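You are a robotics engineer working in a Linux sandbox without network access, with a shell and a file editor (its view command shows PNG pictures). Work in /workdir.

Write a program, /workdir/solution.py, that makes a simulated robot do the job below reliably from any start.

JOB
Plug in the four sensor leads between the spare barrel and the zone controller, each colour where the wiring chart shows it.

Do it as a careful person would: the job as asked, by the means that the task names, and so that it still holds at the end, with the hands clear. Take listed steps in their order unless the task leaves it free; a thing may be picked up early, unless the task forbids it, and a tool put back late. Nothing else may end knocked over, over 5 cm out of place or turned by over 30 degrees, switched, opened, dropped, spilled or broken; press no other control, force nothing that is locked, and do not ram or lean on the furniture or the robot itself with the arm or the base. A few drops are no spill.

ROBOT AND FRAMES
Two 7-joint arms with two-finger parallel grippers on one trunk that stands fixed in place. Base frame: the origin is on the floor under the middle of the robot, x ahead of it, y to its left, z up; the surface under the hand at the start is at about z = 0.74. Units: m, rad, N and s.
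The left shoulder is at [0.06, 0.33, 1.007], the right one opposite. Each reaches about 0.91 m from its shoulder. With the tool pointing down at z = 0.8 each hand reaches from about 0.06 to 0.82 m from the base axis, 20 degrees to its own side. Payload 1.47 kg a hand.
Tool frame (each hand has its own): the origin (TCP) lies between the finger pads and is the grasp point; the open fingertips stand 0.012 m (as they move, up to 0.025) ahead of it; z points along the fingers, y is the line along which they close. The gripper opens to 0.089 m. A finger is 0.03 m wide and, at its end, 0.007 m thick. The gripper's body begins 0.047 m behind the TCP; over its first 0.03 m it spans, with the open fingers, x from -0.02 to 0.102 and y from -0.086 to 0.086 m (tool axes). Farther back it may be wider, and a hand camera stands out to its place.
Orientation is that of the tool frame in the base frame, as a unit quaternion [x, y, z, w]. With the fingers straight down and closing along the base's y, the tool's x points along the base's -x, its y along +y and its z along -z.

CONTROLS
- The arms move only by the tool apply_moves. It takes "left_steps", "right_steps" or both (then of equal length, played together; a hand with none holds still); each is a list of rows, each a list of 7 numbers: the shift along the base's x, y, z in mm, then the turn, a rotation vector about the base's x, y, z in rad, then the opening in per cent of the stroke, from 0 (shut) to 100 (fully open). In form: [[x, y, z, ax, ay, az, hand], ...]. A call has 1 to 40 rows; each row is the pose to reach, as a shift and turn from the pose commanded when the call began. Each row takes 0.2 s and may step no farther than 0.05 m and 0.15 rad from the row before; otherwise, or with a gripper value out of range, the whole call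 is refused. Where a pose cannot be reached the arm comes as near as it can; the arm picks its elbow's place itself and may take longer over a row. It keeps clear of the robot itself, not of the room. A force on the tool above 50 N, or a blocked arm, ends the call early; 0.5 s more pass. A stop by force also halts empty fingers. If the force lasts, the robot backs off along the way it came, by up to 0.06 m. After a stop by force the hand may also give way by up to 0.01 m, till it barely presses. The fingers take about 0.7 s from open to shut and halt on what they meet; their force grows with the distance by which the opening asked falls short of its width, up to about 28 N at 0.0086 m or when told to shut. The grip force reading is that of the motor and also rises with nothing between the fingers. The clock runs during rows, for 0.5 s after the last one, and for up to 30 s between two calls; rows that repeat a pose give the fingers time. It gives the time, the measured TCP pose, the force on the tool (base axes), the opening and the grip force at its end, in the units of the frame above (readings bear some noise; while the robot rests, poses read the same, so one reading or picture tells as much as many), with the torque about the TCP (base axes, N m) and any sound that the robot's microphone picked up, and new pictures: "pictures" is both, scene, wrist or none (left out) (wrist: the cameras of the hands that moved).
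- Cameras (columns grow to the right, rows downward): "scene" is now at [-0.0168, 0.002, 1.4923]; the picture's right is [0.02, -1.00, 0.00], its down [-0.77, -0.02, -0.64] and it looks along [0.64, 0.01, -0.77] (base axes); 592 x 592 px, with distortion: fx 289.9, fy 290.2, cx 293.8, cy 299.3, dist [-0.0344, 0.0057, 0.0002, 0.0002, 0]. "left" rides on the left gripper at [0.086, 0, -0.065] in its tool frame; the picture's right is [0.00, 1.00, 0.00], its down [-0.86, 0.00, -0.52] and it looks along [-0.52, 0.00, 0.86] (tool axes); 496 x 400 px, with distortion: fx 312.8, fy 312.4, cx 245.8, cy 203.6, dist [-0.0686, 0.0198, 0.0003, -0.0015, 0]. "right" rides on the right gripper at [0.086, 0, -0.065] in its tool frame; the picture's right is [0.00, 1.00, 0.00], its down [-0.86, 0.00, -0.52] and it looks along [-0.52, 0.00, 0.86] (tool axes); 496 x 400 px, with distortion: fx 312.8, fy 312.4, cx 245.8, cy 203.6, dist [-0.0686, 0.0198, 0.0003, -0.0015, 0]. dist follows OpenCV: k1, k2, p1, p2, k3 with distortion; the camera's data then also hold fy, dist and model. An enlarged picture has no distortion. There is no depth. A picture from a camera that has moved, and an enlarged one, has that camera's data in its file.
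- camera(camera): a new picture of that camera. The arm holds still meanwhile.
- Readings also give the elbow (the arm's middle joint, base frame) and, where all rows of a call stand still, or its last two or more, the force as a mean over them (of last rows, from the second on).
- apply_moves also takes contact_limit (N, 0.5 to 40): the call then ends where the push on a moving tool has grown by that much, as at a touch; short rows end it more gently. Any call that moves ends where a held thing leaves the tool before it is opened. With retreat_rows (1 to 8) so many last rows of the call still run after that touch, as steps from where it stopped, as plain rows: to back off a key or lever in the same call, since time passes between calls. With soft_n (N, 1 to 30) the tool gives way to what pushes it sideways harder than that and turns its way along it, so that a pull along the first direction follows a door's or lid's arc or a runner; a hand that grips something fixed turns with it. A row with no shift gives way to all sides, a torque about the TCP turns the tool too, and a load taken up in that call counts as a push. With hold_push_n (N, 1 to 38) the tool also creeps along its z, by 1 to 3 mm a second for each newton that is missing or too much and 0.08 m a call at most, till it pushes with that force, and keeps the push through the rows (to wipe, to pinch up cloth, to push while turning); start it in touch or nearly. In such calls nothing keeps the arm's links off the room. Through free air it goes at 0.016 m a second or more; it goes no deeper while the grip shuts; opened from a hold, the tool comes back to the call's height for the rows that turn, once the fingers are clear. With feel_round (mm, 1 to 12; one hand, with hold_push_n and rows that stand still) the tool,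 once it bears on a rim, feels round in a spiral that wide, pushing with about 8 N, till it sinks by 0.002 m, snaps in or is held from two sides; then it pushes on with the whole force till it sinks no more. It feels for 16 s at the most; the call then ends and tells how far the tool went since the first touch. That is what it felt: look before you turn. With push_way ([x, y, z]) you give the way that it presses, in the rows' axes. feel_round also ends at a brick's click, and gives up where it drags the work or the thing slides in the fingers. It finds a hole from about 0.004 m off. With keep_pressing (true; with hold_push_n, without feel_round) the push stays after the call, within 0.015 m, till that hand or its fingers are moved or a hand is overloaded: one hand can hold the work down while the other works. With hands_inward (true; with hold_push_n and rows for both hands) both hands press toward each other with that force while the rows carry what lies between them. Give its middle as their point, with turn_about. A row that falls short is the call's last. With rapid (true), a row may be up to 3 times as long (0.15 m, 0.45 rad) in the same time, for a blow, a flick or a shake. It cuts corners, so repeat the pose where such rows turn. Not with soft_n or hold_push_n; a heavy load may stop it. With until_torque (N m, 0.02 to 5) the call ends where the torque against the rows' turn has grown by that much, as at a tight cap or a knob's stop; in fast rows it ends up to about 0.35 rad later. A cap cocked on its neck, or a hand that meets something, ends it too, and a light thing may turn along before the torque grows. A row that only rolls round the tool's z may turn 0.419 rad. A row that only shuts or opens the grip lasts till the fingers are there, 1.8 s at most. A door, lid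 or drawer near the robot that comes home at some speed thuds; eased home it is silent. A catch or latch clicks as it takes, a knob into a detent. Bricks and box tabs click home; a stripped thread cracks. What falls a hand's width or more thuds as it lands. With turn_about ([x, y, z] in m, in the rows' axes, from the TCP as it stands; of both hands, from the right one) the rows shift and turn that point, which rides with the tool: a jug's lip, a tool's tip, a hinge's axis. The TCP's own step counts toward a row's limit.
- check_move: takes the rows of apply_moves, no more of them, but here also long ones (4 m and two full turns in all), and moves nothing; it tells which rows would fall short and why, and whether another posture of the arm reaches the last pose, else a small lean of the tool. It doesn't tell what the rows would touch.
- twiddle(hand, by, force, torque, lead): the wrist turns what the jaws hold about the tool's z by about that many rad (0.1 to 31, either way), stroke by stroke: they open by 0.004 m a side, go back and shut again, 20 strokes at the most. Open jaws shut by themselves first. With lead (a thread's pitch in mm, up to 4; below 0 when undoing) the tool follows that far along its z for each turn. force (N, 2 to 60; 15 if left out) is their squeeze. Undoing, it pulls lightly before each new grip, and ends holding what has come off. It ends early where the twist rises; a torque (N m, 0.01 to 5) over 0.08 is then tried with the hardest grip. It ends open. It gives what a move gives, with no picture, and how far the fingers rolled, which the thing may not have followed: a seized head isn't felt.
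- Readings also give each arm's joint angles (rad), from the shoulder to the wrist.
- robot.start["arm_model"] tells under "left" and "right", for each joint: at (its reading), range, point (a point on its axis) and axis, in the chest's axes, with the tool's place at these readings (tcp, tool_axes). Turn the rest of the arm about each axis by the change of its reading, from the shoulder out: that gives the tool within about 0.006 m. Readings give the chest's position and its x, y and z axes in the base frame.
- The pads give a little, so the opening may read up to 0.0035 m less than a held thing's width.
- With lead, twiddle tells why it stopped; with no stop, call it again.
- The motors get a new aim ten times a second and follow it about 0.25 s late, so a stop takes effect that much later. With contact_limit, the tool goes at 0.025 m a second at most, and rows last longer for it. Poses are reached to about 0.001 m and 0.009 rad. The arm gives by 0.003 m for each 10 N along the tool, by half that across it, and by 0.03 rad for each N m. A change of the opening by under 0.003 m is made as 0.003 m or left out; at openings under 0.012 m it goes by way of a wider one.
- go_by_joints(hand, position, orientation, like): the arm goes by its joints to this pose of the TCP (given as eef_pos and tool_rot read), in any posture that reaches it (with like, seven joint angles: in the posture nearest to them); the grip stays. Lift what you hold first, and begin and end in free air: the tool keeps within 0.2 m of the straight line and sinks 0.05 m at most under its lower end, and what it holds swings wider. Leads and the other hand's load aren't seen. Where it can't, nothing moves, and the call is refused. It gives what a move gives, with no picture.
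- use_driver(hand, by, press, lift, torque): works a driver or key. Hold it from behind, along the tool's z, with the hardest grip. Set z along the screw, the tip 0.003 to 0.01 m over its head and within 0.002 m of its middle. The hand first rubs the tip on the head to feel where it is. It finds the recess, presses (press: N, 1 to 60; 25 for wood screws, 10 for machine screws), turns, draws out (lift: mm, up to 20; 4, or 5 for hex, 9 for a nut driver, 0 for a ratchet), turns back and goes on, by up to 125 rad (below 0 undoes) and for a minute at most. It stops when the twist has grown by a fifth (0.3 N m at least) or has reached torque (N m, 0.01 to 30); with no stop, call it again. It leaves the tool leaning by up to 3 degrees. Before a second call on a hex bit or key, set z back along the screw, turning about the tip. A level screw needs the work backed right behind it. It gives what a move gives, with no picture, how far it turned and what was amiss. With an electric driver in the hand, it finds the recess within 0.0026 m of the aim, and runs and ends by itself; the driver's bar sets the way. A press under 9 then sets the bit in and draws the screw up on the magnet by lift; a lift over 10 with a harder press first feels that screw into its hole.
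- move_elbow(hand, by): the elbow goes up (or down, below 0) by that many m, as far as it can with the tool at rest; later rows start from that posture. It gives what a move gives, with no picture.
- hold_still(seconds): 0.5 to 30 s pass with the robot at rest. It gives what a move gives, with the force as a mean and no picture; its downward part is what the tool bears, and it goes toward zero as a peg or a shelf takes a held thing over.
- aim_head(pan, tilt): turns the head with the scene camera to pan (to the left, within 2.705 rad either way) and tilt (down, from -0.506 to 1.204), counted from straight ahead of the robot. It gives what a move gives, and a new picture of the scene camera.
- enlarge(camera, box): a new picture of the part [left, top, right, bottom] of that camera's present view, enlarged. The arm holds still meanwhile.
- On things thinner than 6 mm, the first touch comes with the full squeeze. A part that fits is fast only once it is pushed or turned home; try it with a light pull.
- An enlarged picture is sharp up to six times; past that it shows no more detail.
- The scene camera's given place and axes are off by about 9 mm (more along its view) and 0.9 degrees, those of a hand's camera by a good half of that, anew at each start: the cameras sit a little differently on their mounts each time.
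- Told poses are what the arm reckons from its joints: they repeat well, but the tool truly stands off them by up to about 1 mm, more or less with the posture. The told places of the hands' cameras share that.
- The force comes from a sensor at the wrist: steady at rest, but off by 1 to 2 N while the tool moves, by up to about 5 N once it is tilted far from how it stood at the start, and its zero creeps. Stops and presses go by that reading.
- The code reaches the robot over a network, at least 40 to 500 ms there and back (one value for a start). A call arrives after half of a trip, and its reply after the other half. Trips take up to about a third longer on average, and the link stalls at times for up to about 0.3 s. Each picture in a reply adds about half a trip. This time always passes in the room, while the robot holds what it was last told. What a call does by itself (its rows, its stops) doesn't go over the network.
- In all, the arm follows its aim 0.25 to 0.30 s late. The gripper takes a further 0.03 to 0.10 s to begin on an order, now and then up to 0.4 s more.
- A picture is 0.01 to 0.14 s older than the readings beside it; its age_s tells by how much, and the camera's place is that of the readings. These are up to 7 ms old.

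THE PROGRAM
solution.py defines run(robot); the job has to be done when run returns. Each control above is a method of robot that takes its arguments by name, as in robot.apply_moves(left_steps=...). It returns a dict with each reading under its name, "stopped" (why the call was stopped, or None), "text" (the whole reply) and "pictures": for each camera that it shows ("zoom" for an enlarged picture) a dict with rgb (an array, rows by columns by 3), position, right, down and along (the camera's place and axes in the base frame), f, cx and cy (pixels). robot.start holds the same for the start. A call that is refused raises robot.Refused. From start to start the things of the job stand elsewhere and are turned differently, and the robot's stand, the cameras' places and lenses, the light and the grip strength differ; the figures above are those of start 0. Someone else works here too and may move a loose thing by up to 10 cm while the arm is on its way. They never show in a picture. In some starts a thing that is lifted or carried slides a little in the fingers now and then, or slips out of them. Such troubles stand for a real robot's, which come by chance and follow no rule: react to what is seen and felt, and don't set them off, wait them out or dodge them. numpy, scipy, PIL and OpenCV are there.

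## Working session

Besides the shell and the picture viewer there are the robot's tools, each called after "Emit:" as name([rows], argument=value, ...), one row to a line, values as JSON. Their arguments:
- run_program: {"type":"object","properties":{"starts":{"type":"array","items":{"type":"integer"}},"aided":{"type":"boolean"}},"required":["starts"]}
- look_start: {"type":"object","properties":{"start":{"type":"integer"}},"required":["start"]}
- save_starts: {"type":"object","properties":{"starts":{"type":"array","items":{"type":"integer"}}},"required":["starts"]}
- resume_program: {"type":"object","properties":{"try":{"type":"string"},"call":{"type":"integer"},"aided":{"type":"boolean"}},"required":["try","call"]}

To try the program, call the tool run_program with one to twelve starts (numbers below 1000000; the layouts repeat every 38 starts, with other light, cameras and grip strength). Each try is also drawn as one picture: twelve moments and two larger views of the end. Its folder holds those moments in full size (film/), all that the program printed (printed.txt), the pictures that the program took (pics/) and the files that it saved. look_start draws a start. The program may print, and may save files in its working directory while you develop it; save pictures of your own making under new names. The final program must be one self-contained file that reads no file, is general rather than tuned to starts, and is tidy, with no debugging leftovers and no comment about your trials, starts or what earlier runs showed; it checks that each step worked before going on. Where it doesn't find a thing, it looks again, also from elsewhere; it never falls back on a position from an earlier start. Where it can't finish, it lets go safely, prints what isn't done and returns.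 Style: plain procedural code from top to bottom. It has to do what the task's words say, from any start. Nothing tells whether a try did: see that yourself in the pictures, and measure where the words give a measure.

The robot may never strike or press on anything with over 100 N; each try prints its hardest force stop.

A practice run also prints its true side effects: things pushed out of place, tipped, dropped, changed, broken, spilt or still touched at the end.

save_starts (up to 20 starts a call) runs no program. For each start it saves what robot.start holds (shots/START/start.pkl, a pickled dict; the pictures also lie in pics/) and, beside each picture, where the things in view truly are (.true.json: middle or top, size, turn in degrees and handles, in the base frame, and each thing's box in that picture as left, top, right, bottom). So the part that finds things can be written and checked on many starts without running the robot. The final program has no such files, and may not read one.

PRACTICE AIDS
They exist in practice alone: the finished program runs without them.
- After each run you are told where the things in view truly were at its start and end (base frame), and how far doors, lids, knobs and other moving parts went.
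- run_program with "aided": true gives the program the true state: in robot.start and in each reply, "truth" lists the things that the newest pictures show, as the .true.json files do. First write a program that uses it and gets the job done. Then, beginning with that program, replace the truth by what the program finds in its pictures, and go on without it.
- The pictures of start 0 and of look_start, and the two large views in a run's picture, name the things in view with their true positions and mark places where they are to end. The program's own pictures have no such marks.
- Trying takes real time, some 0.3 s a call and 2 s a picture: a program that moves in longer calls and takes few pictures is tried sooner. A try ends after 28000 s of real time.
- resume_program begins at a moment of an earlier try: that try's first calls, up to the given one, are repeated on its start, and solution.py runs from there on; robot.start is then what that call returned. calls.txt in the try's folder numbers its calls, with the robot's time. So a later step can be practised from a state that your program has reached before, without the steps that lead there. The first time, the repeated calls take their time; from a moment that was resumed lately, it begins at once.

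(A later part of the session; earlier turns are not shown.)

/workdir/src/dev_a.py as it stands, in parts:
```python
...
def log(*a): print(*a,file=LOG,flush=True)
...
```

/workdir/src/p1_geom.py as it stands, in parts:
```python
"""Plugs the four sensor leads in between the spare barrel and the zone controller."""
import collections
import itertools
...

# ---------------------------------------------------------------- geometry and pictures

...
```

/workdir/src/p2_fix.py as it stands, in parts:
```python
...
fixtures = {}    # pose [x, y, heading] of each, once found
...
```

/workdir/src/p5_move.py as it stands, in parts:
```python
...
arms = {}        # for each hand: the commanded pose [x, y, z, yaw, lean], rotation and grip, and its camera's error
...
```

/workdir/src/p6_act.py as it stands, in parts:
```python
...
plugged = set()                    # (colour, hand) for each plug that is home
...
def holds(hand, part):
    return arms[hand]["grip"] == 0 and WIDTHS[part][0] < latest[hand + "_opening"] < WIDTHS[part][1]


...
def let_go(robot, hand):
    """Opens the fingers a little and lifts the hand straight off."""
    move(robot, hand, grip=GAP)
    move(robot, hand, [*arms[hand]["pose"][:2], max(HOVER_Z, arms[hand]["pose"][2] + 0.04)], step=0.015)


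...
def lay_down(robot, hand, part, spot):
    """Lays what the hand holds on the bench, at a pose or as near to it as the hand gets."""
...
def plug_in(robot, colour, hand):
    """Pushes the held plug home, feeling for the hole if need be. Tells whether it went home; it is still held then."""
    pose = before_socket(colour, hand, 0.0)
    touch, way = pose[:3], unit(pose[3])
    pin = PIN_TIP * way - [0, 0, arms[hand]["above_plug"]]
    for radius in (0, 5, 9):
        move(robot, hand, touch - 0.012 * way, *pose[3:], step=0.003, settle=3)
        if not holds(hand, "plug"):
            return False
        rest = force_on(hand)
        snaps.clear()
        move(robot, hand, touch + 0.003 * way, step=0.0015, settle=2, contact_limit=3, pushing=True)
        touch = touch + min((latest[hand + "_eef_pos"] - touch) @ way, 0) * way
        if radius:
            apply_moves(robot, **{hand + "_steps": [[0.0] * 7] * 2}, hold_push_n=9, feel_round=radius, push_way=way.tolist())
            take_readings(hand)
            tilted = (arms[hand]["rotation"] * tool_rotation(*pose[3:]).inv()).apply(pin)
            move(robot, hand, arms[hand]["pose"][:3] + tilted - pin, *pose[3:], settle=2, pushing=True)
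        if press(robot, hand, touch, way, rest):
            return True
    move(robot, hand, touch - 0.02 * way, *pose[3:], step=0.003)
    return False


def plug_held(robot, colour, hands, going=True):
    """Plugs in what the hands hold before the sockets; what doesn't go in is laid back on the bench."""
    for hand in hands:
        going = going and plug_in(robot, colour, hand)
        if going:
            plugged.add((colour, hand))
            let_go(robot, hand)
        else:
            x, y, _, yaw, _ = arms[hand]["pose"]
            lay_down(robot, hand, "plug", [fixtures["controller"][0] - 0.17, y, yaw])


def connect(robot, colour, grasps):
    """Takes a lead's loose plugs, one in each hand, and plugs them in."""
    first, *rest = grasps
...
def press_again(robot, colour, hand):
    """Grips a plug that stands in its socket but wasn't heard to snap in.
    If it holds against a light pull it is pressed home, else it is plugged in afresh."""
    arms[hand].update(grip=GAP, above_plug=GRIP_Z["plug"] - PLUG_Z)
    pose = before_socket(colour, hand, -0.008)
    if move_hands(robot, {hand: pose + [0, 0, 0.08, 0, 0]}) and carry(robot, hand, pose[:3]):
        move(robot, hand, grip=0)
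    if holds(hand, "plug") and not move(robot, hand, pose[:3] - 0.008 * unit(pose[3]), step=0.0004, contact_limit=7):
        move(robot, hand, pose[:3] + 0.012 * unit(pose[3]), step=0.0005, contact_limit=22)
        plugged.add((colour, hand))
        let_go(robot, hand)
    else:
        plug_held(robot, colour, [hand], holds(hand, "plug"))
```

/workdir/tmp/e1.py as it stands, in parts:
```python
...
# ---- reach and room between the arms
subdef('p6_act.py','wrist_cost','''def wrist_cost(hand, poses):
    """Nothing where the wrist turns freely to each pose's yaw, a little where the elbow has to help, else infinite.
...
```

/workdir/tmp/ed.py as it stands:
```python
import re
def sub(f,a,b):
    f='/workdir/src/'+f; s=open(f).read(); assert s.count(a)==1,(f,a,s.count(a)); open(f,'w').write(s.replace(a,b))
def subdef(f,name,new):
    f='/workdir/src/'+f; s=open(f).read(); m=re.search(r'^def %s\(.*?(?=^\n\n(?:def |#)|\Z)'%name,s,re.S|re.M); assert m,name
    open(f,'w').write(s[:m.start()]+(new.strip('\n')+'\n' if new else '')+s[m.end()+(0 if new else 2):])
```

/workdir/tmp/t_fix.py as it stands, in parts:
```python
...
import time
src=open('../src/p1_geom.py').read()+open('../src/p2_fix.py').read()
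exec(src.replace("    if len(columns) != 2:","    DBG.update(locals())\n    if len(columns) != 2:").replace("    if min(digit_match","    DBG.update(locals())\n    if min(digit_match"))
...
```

Emit:
run_program(starts=[95,97,101,102,103,104,105,106,107,108,109,112], aided=false)

```text
start 95: the program ran to its end; ended at 737 s after 327 calls; force stops 0; side effects: none; picture: runs/043_start95/film.png
truly, at the start (base frame, m): red sensor lead middle [0.323, 0.195, 0.743]; red sensor plug middle [0.25, 0.064, 0.746], turned 100.0 degrees; red sensor plug middle [0.291, 0.049, 0.746], turned 156.0 degrees; yellow sensor lead middle [0.239, -0.177, 0.743]; yellow sensor plug middle [0.244, -0.028, 0.746], turned 166.0 degrees; yellow sensor plug middle [0.287, -0.036, 0.746], turned 165.0 degrees; green sensor lead middle [0.468, 0.298, 0.743]; green sensor plug middle [0.429, 0.161, 0.746], turned 121.0 degrees; green sensor plug middle [0.47, 0.145, 0.746], turned 79.0 degrees; white sensor lead middle [0.384, -0.239, 0.743]; white sensor plug middle [0.349, -0.094, 0.746], turned 174.0 degrees; white sensor plug middle [0.393, -0.09, 0.746], turned 21.0 degrees
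truly, at the end (base frame, m): red sensor lead middle [0.427, 0.089, 0.763]; red sensor plug middle [0.498, 0.292, 0.802], turned -91.0 degrees; red sensor plug middle [0.498, -0.117, 0.778], turned -100.0 degrees; yellow sensor lead middle [0.387, 0.08, 0.765]; yellow sensor plug middle [0.498, -0.059, 0.778], turned -90.0 degrees; yellow sensor plug middle [0.498, 0.227, 0.802], turned 86.0 degrees; green sensor lead middle [0.42, -0.041, 0.764]; green sensor plug middle [0.498, 0.16, 0.802], turned -92.0 degrees; green sensor plug middle [0.498, -0.233, 0.778], turned 90.0 degrees; white sensor lead middle [0.377, -0.045, 0.771]; white sensor plug middle [0.498, -0.175, 0.778], turned -90.0 degrees; white sensor plug middle [0.498, 0.095, 0.802], turned 85.0 degrees; brass die middle [0.36, -0.616, 0.848], turned -90.0 degrees; knurled die nut middle [0.36, -0.616, 0.811], turned -90.0 degrees; red scrap tray middle [0.325, -0.431, 0.755], turned -90.0 degrees; red tape gun middle [0.389, 0.662, 0.769], turned 5.0 degrees
8 gL gC rC yC wL wC 736.8

start 97: the program ran to its end; ended at 820 s after 327 calls; force stops 0; side effects: none; picture: runs/043_start97/film.png
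truly, at the start (base frame, m): red sensor lead middle [0.378, 0.303, 0.743]; red sensor plug middle [0.416, 0.159, 0.746], turned -162.0 degrees; red sensor plug middle [0.456, 0.176, 0.746], turned -159.0 degrees; yellow sensor lead middle [0.39, -0.141, 0.743]; yellow sensor plug middle [0.371, 0.009, 0.746], turned 174.0 degrees; yellow sensor plug middle [0.401, 0.005, 0.746], turned 175.0 degrees; green sensor lead middle [0.53, 0.354, 0.743]; green sensor plug middle [0.551, 0.206, 0.746], turned -176.0 degrees; green sensor plug middle [0.593, 0.219, 0.746], turned 38.0 degrees; white sensor lead middle [0.461, -0.037, 0.744]; white sensor plug middle [0.517, 0.101, 0.746], turned 152.0 degrees; white sensor plug middle [0.556, 0.079, 0.746], turned 152.0 degrees
truly, at the end (base frame, m): red sensor lead middle [0.586, 0.191, 0.759]; red sensor plug middle [0.648, 0.392, 0.802], turned -90.0 degrees; red sensor plug middle [0.648, -0.017, 0.778], turned -95.0 degrees; yellow sensor lead middle [0.587, 0.143, 0.772]; yellow sensor plug middle [0.648, 0.04, 0.778], turned -89.0 degrees; yellow sensor plug middle [0.648, 0.326, 0.802], turned -69.0 degrees; green sensor lead middle [0.583, 0.072, 0.769]; green sensor plug middle [0.648, -0.133, 0.778], turned -92.0 degrees; green sensor plug middle [0.648, 0.26, 0.802], turned 97.0 degrees; white sensor lead middle [0.533, 0.059, 0.769]; white sensor plug middle [0.648, -0.076, 0.778], turned -87.0 degrees; white sensor plug middle [0.648, 0.195, 0.802], turned 88.0 degrees; brass die middle [0.51, -0.516, 0.848], turned -90.0 degrees; knurled die nut middle [0.51, -0.516, 0.811], turned -90.0 degrees; red scrap tray middle [0.475, -0.331, 0.755], turned -90.0 degrees
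8 rC wL gL gC yC wC 818.6

start 101: the program ran to its end; ended at 872 s after 379 calls; force stops 0; side effects: none; picture: runs/043_start101/film.png
truly, at the start (base frame, m): red sensor lead middle [0.418, 0.343, 0.743]; red sensor plug middle [0.427, 0.194, 0.746], turned 133.0 degrees; red sensor plug middle [0.47, 0.203, 0.746], turned -171.0 degrees; yellow sensor lead middle [0.48, -0.182, 0.744]; yellow sensor plug middle [0.378, -0.073, 0.747], turned 18.0 degrees; yellow sensor plug middle [0.413, -0.049, 0.746], turned -148.0 degrees; green sensor lead middle [0.569, 0.341, 0.743]; green sensor plug middle [0.586, 0.193, 0.746], turned -177.0 degrees; green sensor plug middle [0.628, 0.204, 0.746], turned 36.0 degrees; white sensor lead middle [0.435, -0.15, 0.743]; white sensor plug middle [0.472, 0.001, 0.746], turned -17.0 degrees; white sensor plug middle [0.514, -0.03, 0.746], turned 162.0 degrees
truly, at the end (base frame, m): red sensor lead middle [0.574, 0.138, 0.762]; red sensor plug middle [0.648, 0.342, 0.802], turned -90.0 degrees; red sensor plug middle [0.648, -0.068, 0.778], turned 91.0 degrees; yellow sensor lead middle [0.532, 0.128, 0.774]; yellow sensor plug middle [0.648, 0.276, 0.802], turned -98.0 degrees; yellow sensor plug middle [0.648, -0.01, 0.778], turned 90.0 degrees; green sensor lead middle [0.566, 0.013, 0.766]; green sensor plug middle [0.648, 0.21, 0.802], turned -93.0 degrees; green sensor plug middle [0.648, -0.183, 0.778], turned 90.0 degrees; white sensor lead middle [0.555, 0.002, 0.762]; white sensor plug middle [0.648, -0.126, 0.778], turned -87.0 degrees; white sensor plug middle [0.648, 0.144, 0.802], turned 89.0 degrees; brass die middle [0.51, -0.567, 0.848], turned -90.0 degrees; knurled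 die nut middle [0.51, -0.567, 0.811], turned -90.0 degrees; red scrap tray middle [0.475, -0.382, 0.755], turned -90.0 degrees
8 wL wC gL gC x rL rC yL yC 871.3

start 102: the program ran to its end; ended at 656 s after 303 calls; force stops 0; side effects: none; picture: runs/043_start102/film.png
truly, at the start (base frame, m): red sensor lead middle [0.247, 0.206, 0.739]; red sensor plug middle [0.287, 0.061, 0.746], turned -155.0 degrees; red sensor plug middle [0.326, 0.08, 0.746], turned -155.0 degrees; yellow sensor lead middle [0.353, -0.233, 0.743]; yellow sensor plug middle [0.316, -0.089, 0.746], turned -178.0 degrees; yellow sensor plug middle [0.36, -0.084, 0.746], turned -178.0 degrees; green sensor lead middle [0.5, 0.148, 0.743]; green sensor plug middle [0.502, -0.001, 0.746], turned 177.0 degrees; green sensor plug middle [0.546, 0.006, 0.746], turned 31.0 degrees; white sensor lead middle [0.494, -0.24, 0.743]; white sensor plug middle [0.437, -0.102, 0.746], turned -177.0 degrees; white sensor plug middle [0.48, -0.091, 0.746], turned 30.0 degrees
truly, at the end (base frame, m): red sensor lead middle [0.469, 0.038, 0.761]; red sensor plug middle [0.548, 0.242, 0.802], turned -91.0 degrees; red sensor plug middle [0.548, -0.168, 0.778], turned -91.0 degrees; yellow sensor lead middle [0.437, 0.027, 0.765]; yellow sensor plug middle [0.548, -0.11, 0.778], turned -90.0 degrees; yellow sensor plug middle [0.548, 0.176, 0.802], turned -84.0 degrees; green sensor lead middle [0.474, -0.084, 0.769]; green sensor plug middle [0.548, 0.11, 0.802], turned -90.0 degrees; green sensor plug middle [0.548, -0.283, 0.778], turned -95.0 degrees; white sensor lead middle [0.46, -0.093, 0.759]; white sensor plug middle [0.548, -0.226, 0.778], turned -84.0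 degrees; white sensor plug middle [0.548, 0.044, 0.802], turned 89.0 degrees; red scrap tray middle [0.375, -0.482, 0.755], turned -90.0 degrees; brass die middle [0.41, -0.667, 0.848], turned -90.0 degrees; knurled die nut middle [0.41, -0.667, 0.811], turned -90.0 degrees; red tape gun middle [0.439, 0.612, 0.769], turned 5.0 degrees
8 wC gL gC rC yC x 655.7

start 103: the program ran to its end; ended at 849 s after 334 calls; force stops 0; side effects: none; picture: runs/043_start103/film.png
truly, at the start (base frame, m): red sensor lead middle [0.301, 0.192, 0.74]; red sensor plug middle [0.322, 0.043, 0.746], turned -163.0 degrees; red sensor plug middle [0.364, 0.057, 0.746], turned -163.0 degrees; yellow sensor lead middle [0.428, -0.218, 0.743]; yellow sensor plug middle [0.369, -0.081, 0.746], turned -169.0 degrees; yellow sensor plug middle [0.411, -0.07, 0.746], turned -170.0 degrees; green sensor lead middle [0.56, 0.079, 0.743]; green sensor plug middle [0.53, -0.067, 0.746], turned 165.0 degrees; green sensor plug middle [0.574, -0.069, 0.746], turned 18.0 degrees; white sensor lead middle [0.569, -0.309, 0.743]; white sensor plug middle [0.522, -0.172, 0.746], turned 177.0 degrees; white sensor plug middle [0.564, -0.158, 0.746], turned 71.0 degrees
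truly, at the end (base frame, m): red sensor lead middle [0.528, 0.04, 0.762]; red sensor plug middle [0.598, 0.242, 0.802], turned -91.0 degrees; red sensor plug middle [0.598, -0.167, 0.778], turned -92.0 degrees; yellow sensor lead middle [0.488, 0.035, 0.766]; yellow sensor plug middle [0.598, -0.11, 0.778], turned -89.0 degrees; yellow sensor plug middle [0.598, 0.177, 0.802], turned 30.0 degrees; green sensor lead middle [0.53, -0.085, 0.763]; green sensor plug middle [0.598, 0.11, 0.802], turned -91.0 degrees; green sensor plug middle [0.598, -0.283, 0.778], turned -84.0 degrees; white sensor lead middle [0.494, -0.083, 0.762]; white sensor plug middle [0.598, -0.226, 0.778], turned 85.0 degrees; white sensor plug middle [0.598, 0.045, 0.802], turned 89.0 degrees; red scrap tray middle [0.425, -0.481, 0.755], turned -90.0 degrees; brass die middle [0.46, -0.666, 0.848], turned -90.0 degrees; knurled die nut middle [0.46, -0.666, 0.811], turned -90.0 degrees; red tape gun middle [0.489, 0.612, 0.769], turned 5.0 degrees
8 gL gC rC yC x wL wC x 847.6

start 104: the program ran to its end; ended at 675 s after 318 calls; force stops 0; side effects: none; picture: runs/043_start104/film.png
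truly, at the start (base frame, m): red sensor lead middle [0.43, 0.199, 0.743]; red sensor plug middle [0.413, 0.05, 0.746], turned 123.0 degrees; red sensor plug middle [0.457, 0.052, 0.746], turned 179.0 degrees; yellow sensor lead middle [0.415, -0.193, 0.743]; yellow sensor plug middle [0.365, -0.052, 0.746], turned -172.0 degrees; yellow sensor plug middle [0.408, -0.044, 0.746], turned -173.0 degrees; green sensor lead middle [0.627, 0.118, 0.743]; green sensor plug middle [0.612, -0.03, 0.746], turned 171.0 degrees; green sensor plug middle [0.656, -0.028, 0.746], turned 24.0 degrees; white sensor lead middle [0.582, -0.168, 0.743]; white sensor plug middle [0.481, -0.06, 0.746], turned -150.0 degrees; white sensor plug middle [0.515, -0.033, 0.746], turned -166.0 degrees; red scrap tray middle [0.475, -0.482, 0.755], turned -90.0 degrees
truly, at the end (base frame, m): red sensor lead middle [0.571, 0.038, 0.762]; red sensor plug middle [0.648, 0.242, 0.802], turned -90.0 degrees; red sensor plug middle [0.648, -0.167, 0.778], turned -97.0 degrees; yellow sensor lead middle [0.537, 0.03, 0.765]; yellow sensor plug middle [0.648, -0.11, 0.778], turned -89.0 degrees; yellow sensor plug middle [0.648, 0.176, 0.802], turned -87.0 degrees; green sensor lead middle [0.569, -0.085, 0.769]; green sensor plug middle [0.648, 0.11, 0.802], turned -91.0 degrees; green sensor plug middle [0.648, -0.284, 0.778], turned 90.0 degrees; white sensor lead middle [0.564, -0.095, 0.759]; white sensor plug middle [0.648, -0.226, 0.778], turned -25.0 degrees; white sensor plug middle [0.648, 0.044, 0.802], turned 89.0 degrees; red scrap tray middle [0.475, -0.482, 0.755], turned -90.0 degrees; brass die middle [0.51, -0.667, 0.848], turned -90.0 degrees; knurled die nut middle [0.51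, -0.667, 0.811], turned -90.0 degrees; red tape gun middle [0.539, 0.612, 0.769], turned 5.0 degrees
8 wC gL (look) (take) gR gL gC rC yC 675.0

start 105: the program ran to its end; ended at 1039 s after 400 calls; force stops 0; side effects: none; picture: runs/043_start105/film.png
truly, at the start (base frame, m): red sensor lead middle [0.381, 0.324, 0.743]; red sensor plug middle [0.397, 0.175, 0.746], turned 136.0 degrees; red sensor plug middle [0.439, 0.186, 0.746], turned -168.0 degrees; yellow sensor lead middle [0.471, -0.14, 0.743]; yellow sensor plug middle [0.382, -0.02, 0.746], turned -147.0 degrees; yellow sensor plug middle [0.42, -0.001, 0.746], turned 37.0 degrees; green sensor lead middle [0.633, 0.14, 0.743]; green sensor plug middle [0.589, -0.003, 0.746], turned 159.0 degrees; green sensor plug middle [0.632, -0.009, 0.746], turned 13.0 degrees; white sensor lead middle [0.418, -0.178, 0.744]; white sensor plug middle [0.496, -0.05, 0.747], turned -49.0 degrees; white sensor plug middle [0.53, -0.082, 0.747], turned 148.0 degrees
truly, at the end (base frame, m): red sensor lead middle [0.566, 0.135, 0.763]; red sensor plug middle [0.648, 0.342, 0.802], turned 102.0 degrees; red sensor plug middle [0.648, -0.067, 0.778], turned 100.0 degrees; yellow sensor lead middle [0.536, 0.129, 0.765]; yellow sensor plug middle [0.648, -0.009, 0.778], turned -90.0 degrees; yellow sensor plug middle [0.648, 0.277, 0.802], turned -30.0 degrees; green sensor lead middle [0.595, 0.022, 0.769]; green sensor plug middle [0.648, 0.21, 0.802], turned -90.0 degrees; green sensor plug middle [0.648, -0.183, 0.778], turned -91.0 degrees; white sensor lead middle [0.559, 0.01, 0.757]; white sensor plug middle [0.648, -0.126, 0.778], turned -89.0 degrees; white sensor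 plug middle [0.648, 0.145, 0.802], turned 81.0 degrees; brass die middle [0.51, -0.566, 0.848], turned -90.0 degrees; knurled die nut middle [0.51, -0.566, 0.811], turned -90.0 degrees; red scrap tray middle [0.475, -0.381, 0.755], turned -90.0 degrees
8 wL wC gR gL gL rL gC rL rC yC 1037.3

start 106: the program ran to its end; ended at 880 s after 350 calls; force stops 0; side effects: none; picture: runs/043_start106/film.png
truly, at the start (base frame, m): red sensor lead middle [0.386, 0.167, 0.743]; red sensor plug middle [0.32, 0.033, 0.746], turned 103.0 degrees; red sensor plug middle [0.361, 0.02, 0.746], turned 159.0 degrees; yellow sensor lead middle [0.357, -0.207, 0.743]; yellow sensor plug middle [0.327, -0.061, 0.746], turned 180.0 degrees; yellow sensor plug middle [0.371, -0.058, 0.746], turned 179.0 degrees; green sensor lead middle [0.492, 0.047, 0.743]; green sensor plug middle [0.559, -0.087, 0.746], turned -145.0 degrees; green sensor plug middle [0.593, -0.06, 0.746], turned -145.0 degrees; white sensor lead middle [0.552, -0.159, 0.743]; white sensor plug middle [0.474, -0.039, 0.746], turned -171.0 degrees; white sensor plug middle [0.512, -0.018, 0.746], turned 134.0 degrees; red scrap tray middle [0.425, -0.482, 0.755], turned -90.0 degrees
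truly, at the end (base frame, m): red sensor lead middle [0.529, 0.039, 0.763]; red sensor plug middle [0.598, 0.242, 0.802], turned -91.0 degrees; red sensor plug middle [0.598, -0.167, 0.778], turned -108.0 degrees; yellow sensor lead middle [0.482, 0.028, 0.769]; yellow sensor plug middle [0.598, -0.11, 0.778], turned -90.0 degrees; yellow sensor plug middle [0.598, 0.176, 0.802], turned 52.0 degrees; green sensor lead middle [0.515, -0.085, 0.764]; green sensor plug middle [0.598, 0.11, 0.802], turned -101.0 degrees; green sensor plug middle [0.598, -0.284, 0.778], turned 92.0 degrees; white sensor lead middle [0.542, -0.092, 0.758]; white sensor plug middle [0.598, -0.226, 0.778], turned -88.0 degrees; white sensor plug middle [0.598, 0.044, 0.802], turned 87.0 degrees; red scrap tray middle [0.425, -0.482, 0.755], turned -90.0 degrees; brass die middle [0.46, -0.667, 0.848], turned -90.0 degrees; knurled die nut middle [0.46, -0.667, 0.811], turned -90.0 degrees; red tape gun middle [0.489, 0.612, 0.769], turned 5.0 degrees
8 wL (low) (take) rC wL wL wC gL gC yC 878.3

start 107: the program ran to its end; ended at 634 s after 308 calls; force stops 0; side effects: none; picture: runs/043_start107/film.png
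truly, at the start (base frame, m): red sensor lead middle [0.394, 0.278, 0.743]; red sensor plug middle [0.342, 0.138, 0.746], turned 109.0 degrees; red sensor plug middle [0.385, 0.129, 0.746], turned 165.0 degrees; yellow sensor lead middle [0.395, -0.253, 0.743]; yellow sensor plug middle [0.383, -0.104, 0.746], turned 172.0 degrees; yellow sensor plug middle [0.427, -0.107, 0.746], turned 171.0 degrees; green sensor lead middle [0.585, 0.27, 0.743]; green sensor plug middle [0.534, 0.129, 0.746], turned 157.0 degrees; green sensor plug middle [0.578, 0.121, 0.746], turned 10.0 degrees; white sensor lead middle [0.524, -0.128, 0.743]; white sensor plug middle [0.428, -0.014, 0.746], turned -159.0 degrees; white sensor plug middle [0.466, 0.009, 0.746], turned 48.0 degrees
truly, at the end (base frame, m): red sensor lead middle [0.529, 0.089, 0.761]; red sensor plug middle [0.598, 0.292, 0.802], turned -90.0 degrees; red sensor plug middle [0.598, -0.118, 0.778], turned -95.0 degrees; yellow sensor lead middle [0.482, 0.075, 0.77]; yellow sensor plug middle [0.598, -0.06, 0.778], turned -89.0 degrees; yellow sensor plug middle [0.598, 0.226, 0.802], turned 87.0 degrees; green sensor lead middle [0.51, -0.036, 0.766]; green sensor plug middle [0.598, 0.16, 0.802], turned -92.0 degrees; green sensor plug middle [0.598, -0.234, 0.778], turned 90.0 degrees; white sensor lead middle [0.514, -0.04, 0.762]; white sensor plug middle [0.598, -0.176, 0.778], turned -87.0 degrees; white sensor plug middle [0.598, 0.094, 0.802], turned 89.0 degrees; brass die middle [0.46, -0.617, 0.848], turned -90.0 degrees; knurled die nut middle [0.46, -0.617, 0.811], turned -90.0 degrees; red scrap tray middle [0.425, -0.432, 0.755], turned -90.0 degrees; red tape gun middle [0.489, 0.662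, 0.769], turned 5.0 degrees
8 wC gR rC gL gC yC 634.2

start 108: the program ran to its end; ended at 709 s after 323 calls; force stops 0; side effects: none; picture: runs/043_start108/film.png
truly, at the start (base frame, m): red sensor lead middle [0.365, 0.272, 0.742]; red sensor plug middle [0.405, 0.128, 0.746], turned -156.0 degrees; red sensor plug middle [0.445, 0.146, 0.746], turned -156.0 degrees; yellow sensor lead middle [0.471, -0.196, 0.743]; yellow sensor plug middle [0.427, -0.054, 0.746], turned -174.0 degrees; yellow sensor plug middle [0.47, -0.047, 0.746], turned -175.0 degrees; green sensor lead middle [0.515, 0.238, 0.743]; green sensor plug middle [0.555, 0.094, 0.746], turned -168.0 degrees; green sensor plug middle [0.595, 0.112, 0.746], turned 45.0 degrees; white sensor lead middle [0.552, -0.252, 0.743]; white sensor plug middle [0.545, -0.103, 0.746], turned 152.0 degrees; white sensor plug middle [0.589, -0.107, 0.746], turned 26.0 degrees; red scrap tray middle [0.475, -0.432, 0.755], turned -90.0 degrees
truly, at the end (base frame, m): red sensor lead middle [0.576, 0.089, 0.763]; red sensor plug middle [0.647, 0.292, 0.801], turned -92.0 degrees; red sensor plug middle [0.648, -0.118, 0.778], turned -91.0 degrees; yellow sensor lead middle [0.534, 0.083, 0.77]; yellow sensor plug middle [0.648, -0.06, 0.778], turned -90.0 degrees; yellow sensor plug middle [0.648, 0.226, 0.802], turned 88.0 degrees; green sensor lead middle [0.576, -0.035, 0.764]; green sensor plug middle [0.648, 0.16, 0.802], turned -92.0 degrees; green sensor plug middle [0.648, -0.233, 0.778], turned 90.0 degrees; white sensor lead middle [0.537, -0.038, 0.763]; white sensor plug middle [0.648, -0.176, 0.778], turned 68.0 degrees; white sensor plug middle [0.648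, 0.094, 0.802], turned 89.0 degrees; brass die middle [0.51, -0.617, 0.848], turned -90.0 degrees; red scrap tray middle [0.475, -0.432, 0.755], turned -90.0 degrees; knurled die nut middle [0.51, -0.617, 0.811], turned -90.0 degrees; red tape gun middle [0.539, 0.662, 0.769], turned 5.0 degrees
8 gL gC rC x yC wL wC 708.5

start 109: the program ran to its end; ended at 810 s after 343 calls; force stops 0; side effects: none; picture: runs/043_start109/film.png
truly, at the start (base frame, m): red sensor lead middle [0.283, 0.175, 0.743]; red sensor plug middle [0.317, 0.03, 0.746], turned -178.0 degrees; red sensor plug middle [0.357, 0.046, 0.746], turned -162.0 degrees; yellow sensor lead middle [0.319, -0.293, 0.743]; yellow sensor plug middle [0.326, -0.145, 0.746], turned 165.0 degrees; yellow sensor plug middle [0.37, -0.153, 0.746], turned 164.0 degrees; green sensor lead middle [0.508, 0.112, 0.743]; green sensor plug middle [0.507, -0.037, 0.746], turned 176.0 degrees; green sensor plug middle [0.55, -0.031, 0.746], turned 30.0 degrees; white sensor lead middle [0.492, -0.347, 0.743]; white sensor plug middle [0.435, -0.209, 0.746], turned -177.0 degrees; white sensor plug middle [0.478, -0.198, 0.746], turned 30.0 degrees; red scrap tray middle [0.375, -0.532, 0.755], turned -90.0 degrees
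truly, at the end (base frame, m): red sensor lead middle [0.48, -0.01, 0.763]; red sensor plug middle [0.548, 0.192, 0.802], turned -90.0 degrees; red sensor plug middle [0.548, -0.217, 0.778], turned -100.0 degrees; yellow sensor lead middle [0.454, -0.016, 0.761]; yellow sensor plug middle [0.548, -0.16, 0.778], turned -89.0 degrees; yellow sensor plug middle [0.548, 0.126, 0.802], turned 61.0 degrees; green sensor lead middle [0.475, -0.135, 0.764]; green sensor plug middle [0.548, 0.06, 0.802], turned -92.0 degrees; green sensor plug middle [0.548, -0.334, 0.778], turned 90.0 degrees; white sensor lead middle [0.441, -0.138, 0.763]; white sensor plug middle [0.548, -0.276, 0.778], turned -89.0 degrees; white sensor plug middle [0.548, -0.006, 0.802], turned 89.0 degrees; red scrap tray middle [0.375, -0.532, 0.755], turned -90.0 degrees; red tape gun middle [0.439, 0.562, 0.769], turned 5.0 degrees; brass die middle [0.41, -0.717, 0.848], turned -90.0 degrees; knurled die nut middle [0.41, -0.717, 0.811], turned -90.0 degrees
8 gL gL gC rC yC wL wC 808.8

start 112: the program ran to its end; ended at 839 s after 334 calls; force stops 0; side effects: none; picture: runs/043_start112/film.png
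truly, at the start (base frame, m): red sensor lead middle [0.341, 0.146, 0.736]; red sensor plug middle [0.372, 0.0, 0.746], turned -157.0 degrees; red sensor plug middle [0.412, 0.017, 0.746], turned -157.0 degrees; yellow sensor lead middle [0.456, -0.37, 0.743]; yellow sensor plug middle [0.374, -0.244, 0.746], turned -160.0 degrees; yellow sensor plug middle [0.412, -0.23, 0.746], turned 22.0 degrees; green sensor lead middle [0.595, 0.178, 0.743]; green sensor plug middle [0.54, 0.039, 0.746], turned 154.0 degrees; green sensor plug middle [0.583, 0.029, 0.746], turned 8.0 degrees; white sensor lead middle [0.506, -0.24, 0.743]; white sensor plug middle [0.516, -0.091, 0.746], turned 163.0 degrees; white sensor plug middle [0.559, -0.101, 0.746], turned 8.0 degrees; red scrap tray middle [0.475, -0.532, 0.755], turned -90.0 degrees
truly, at the end (base frame, m): red sensor lead middle [0.577, -0.009, 0.763]; red sensor plug middle [0.648, 0.192, 0.802], turned -90.0 degrees; red sensor plug middle [0.648, -0.217, 0.778], turned -91.0 degrees; yellow sensor lead middle [0.543, -0.017, 0.762]; yellow sensor plug middle [0.648, -0.16, 0.778], turned 81.0 degrees; yellow sensor plug middle [0.648, 0.126, 0.802], turned 89.0 degrees; green sensor lead middle [0.564, -0.137, 0.762]; green sensor plug middle [0.648, 0.06, 0.802], turned -93.0 degrees; green sensor plug middle [0.648, -0.334, 0.777], turned 101.0 degrees; white sensor lead middle [0.571, -0.144, 0.763]; white sensor plug middle [0.648, -0.276, 0.778], turned 66.0 degrees; white sensor plug middle [0.648, -0.006, 0.802], turned 89.0 degrees; red scrap tray middle [0.476, -0.534, 0.755], turned -91.0 degrees; brass die middle [0.51, -0.717, 0.848], turned -90.0 degrees; red tape gun middle [0.539, 0.562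, 0.769], turned 5.0 degrees; knurled die nut middle [0.51, -0.717, 0.811], turned -90.0 degrees
8 wC rC gL gC yL yC 837.7
```

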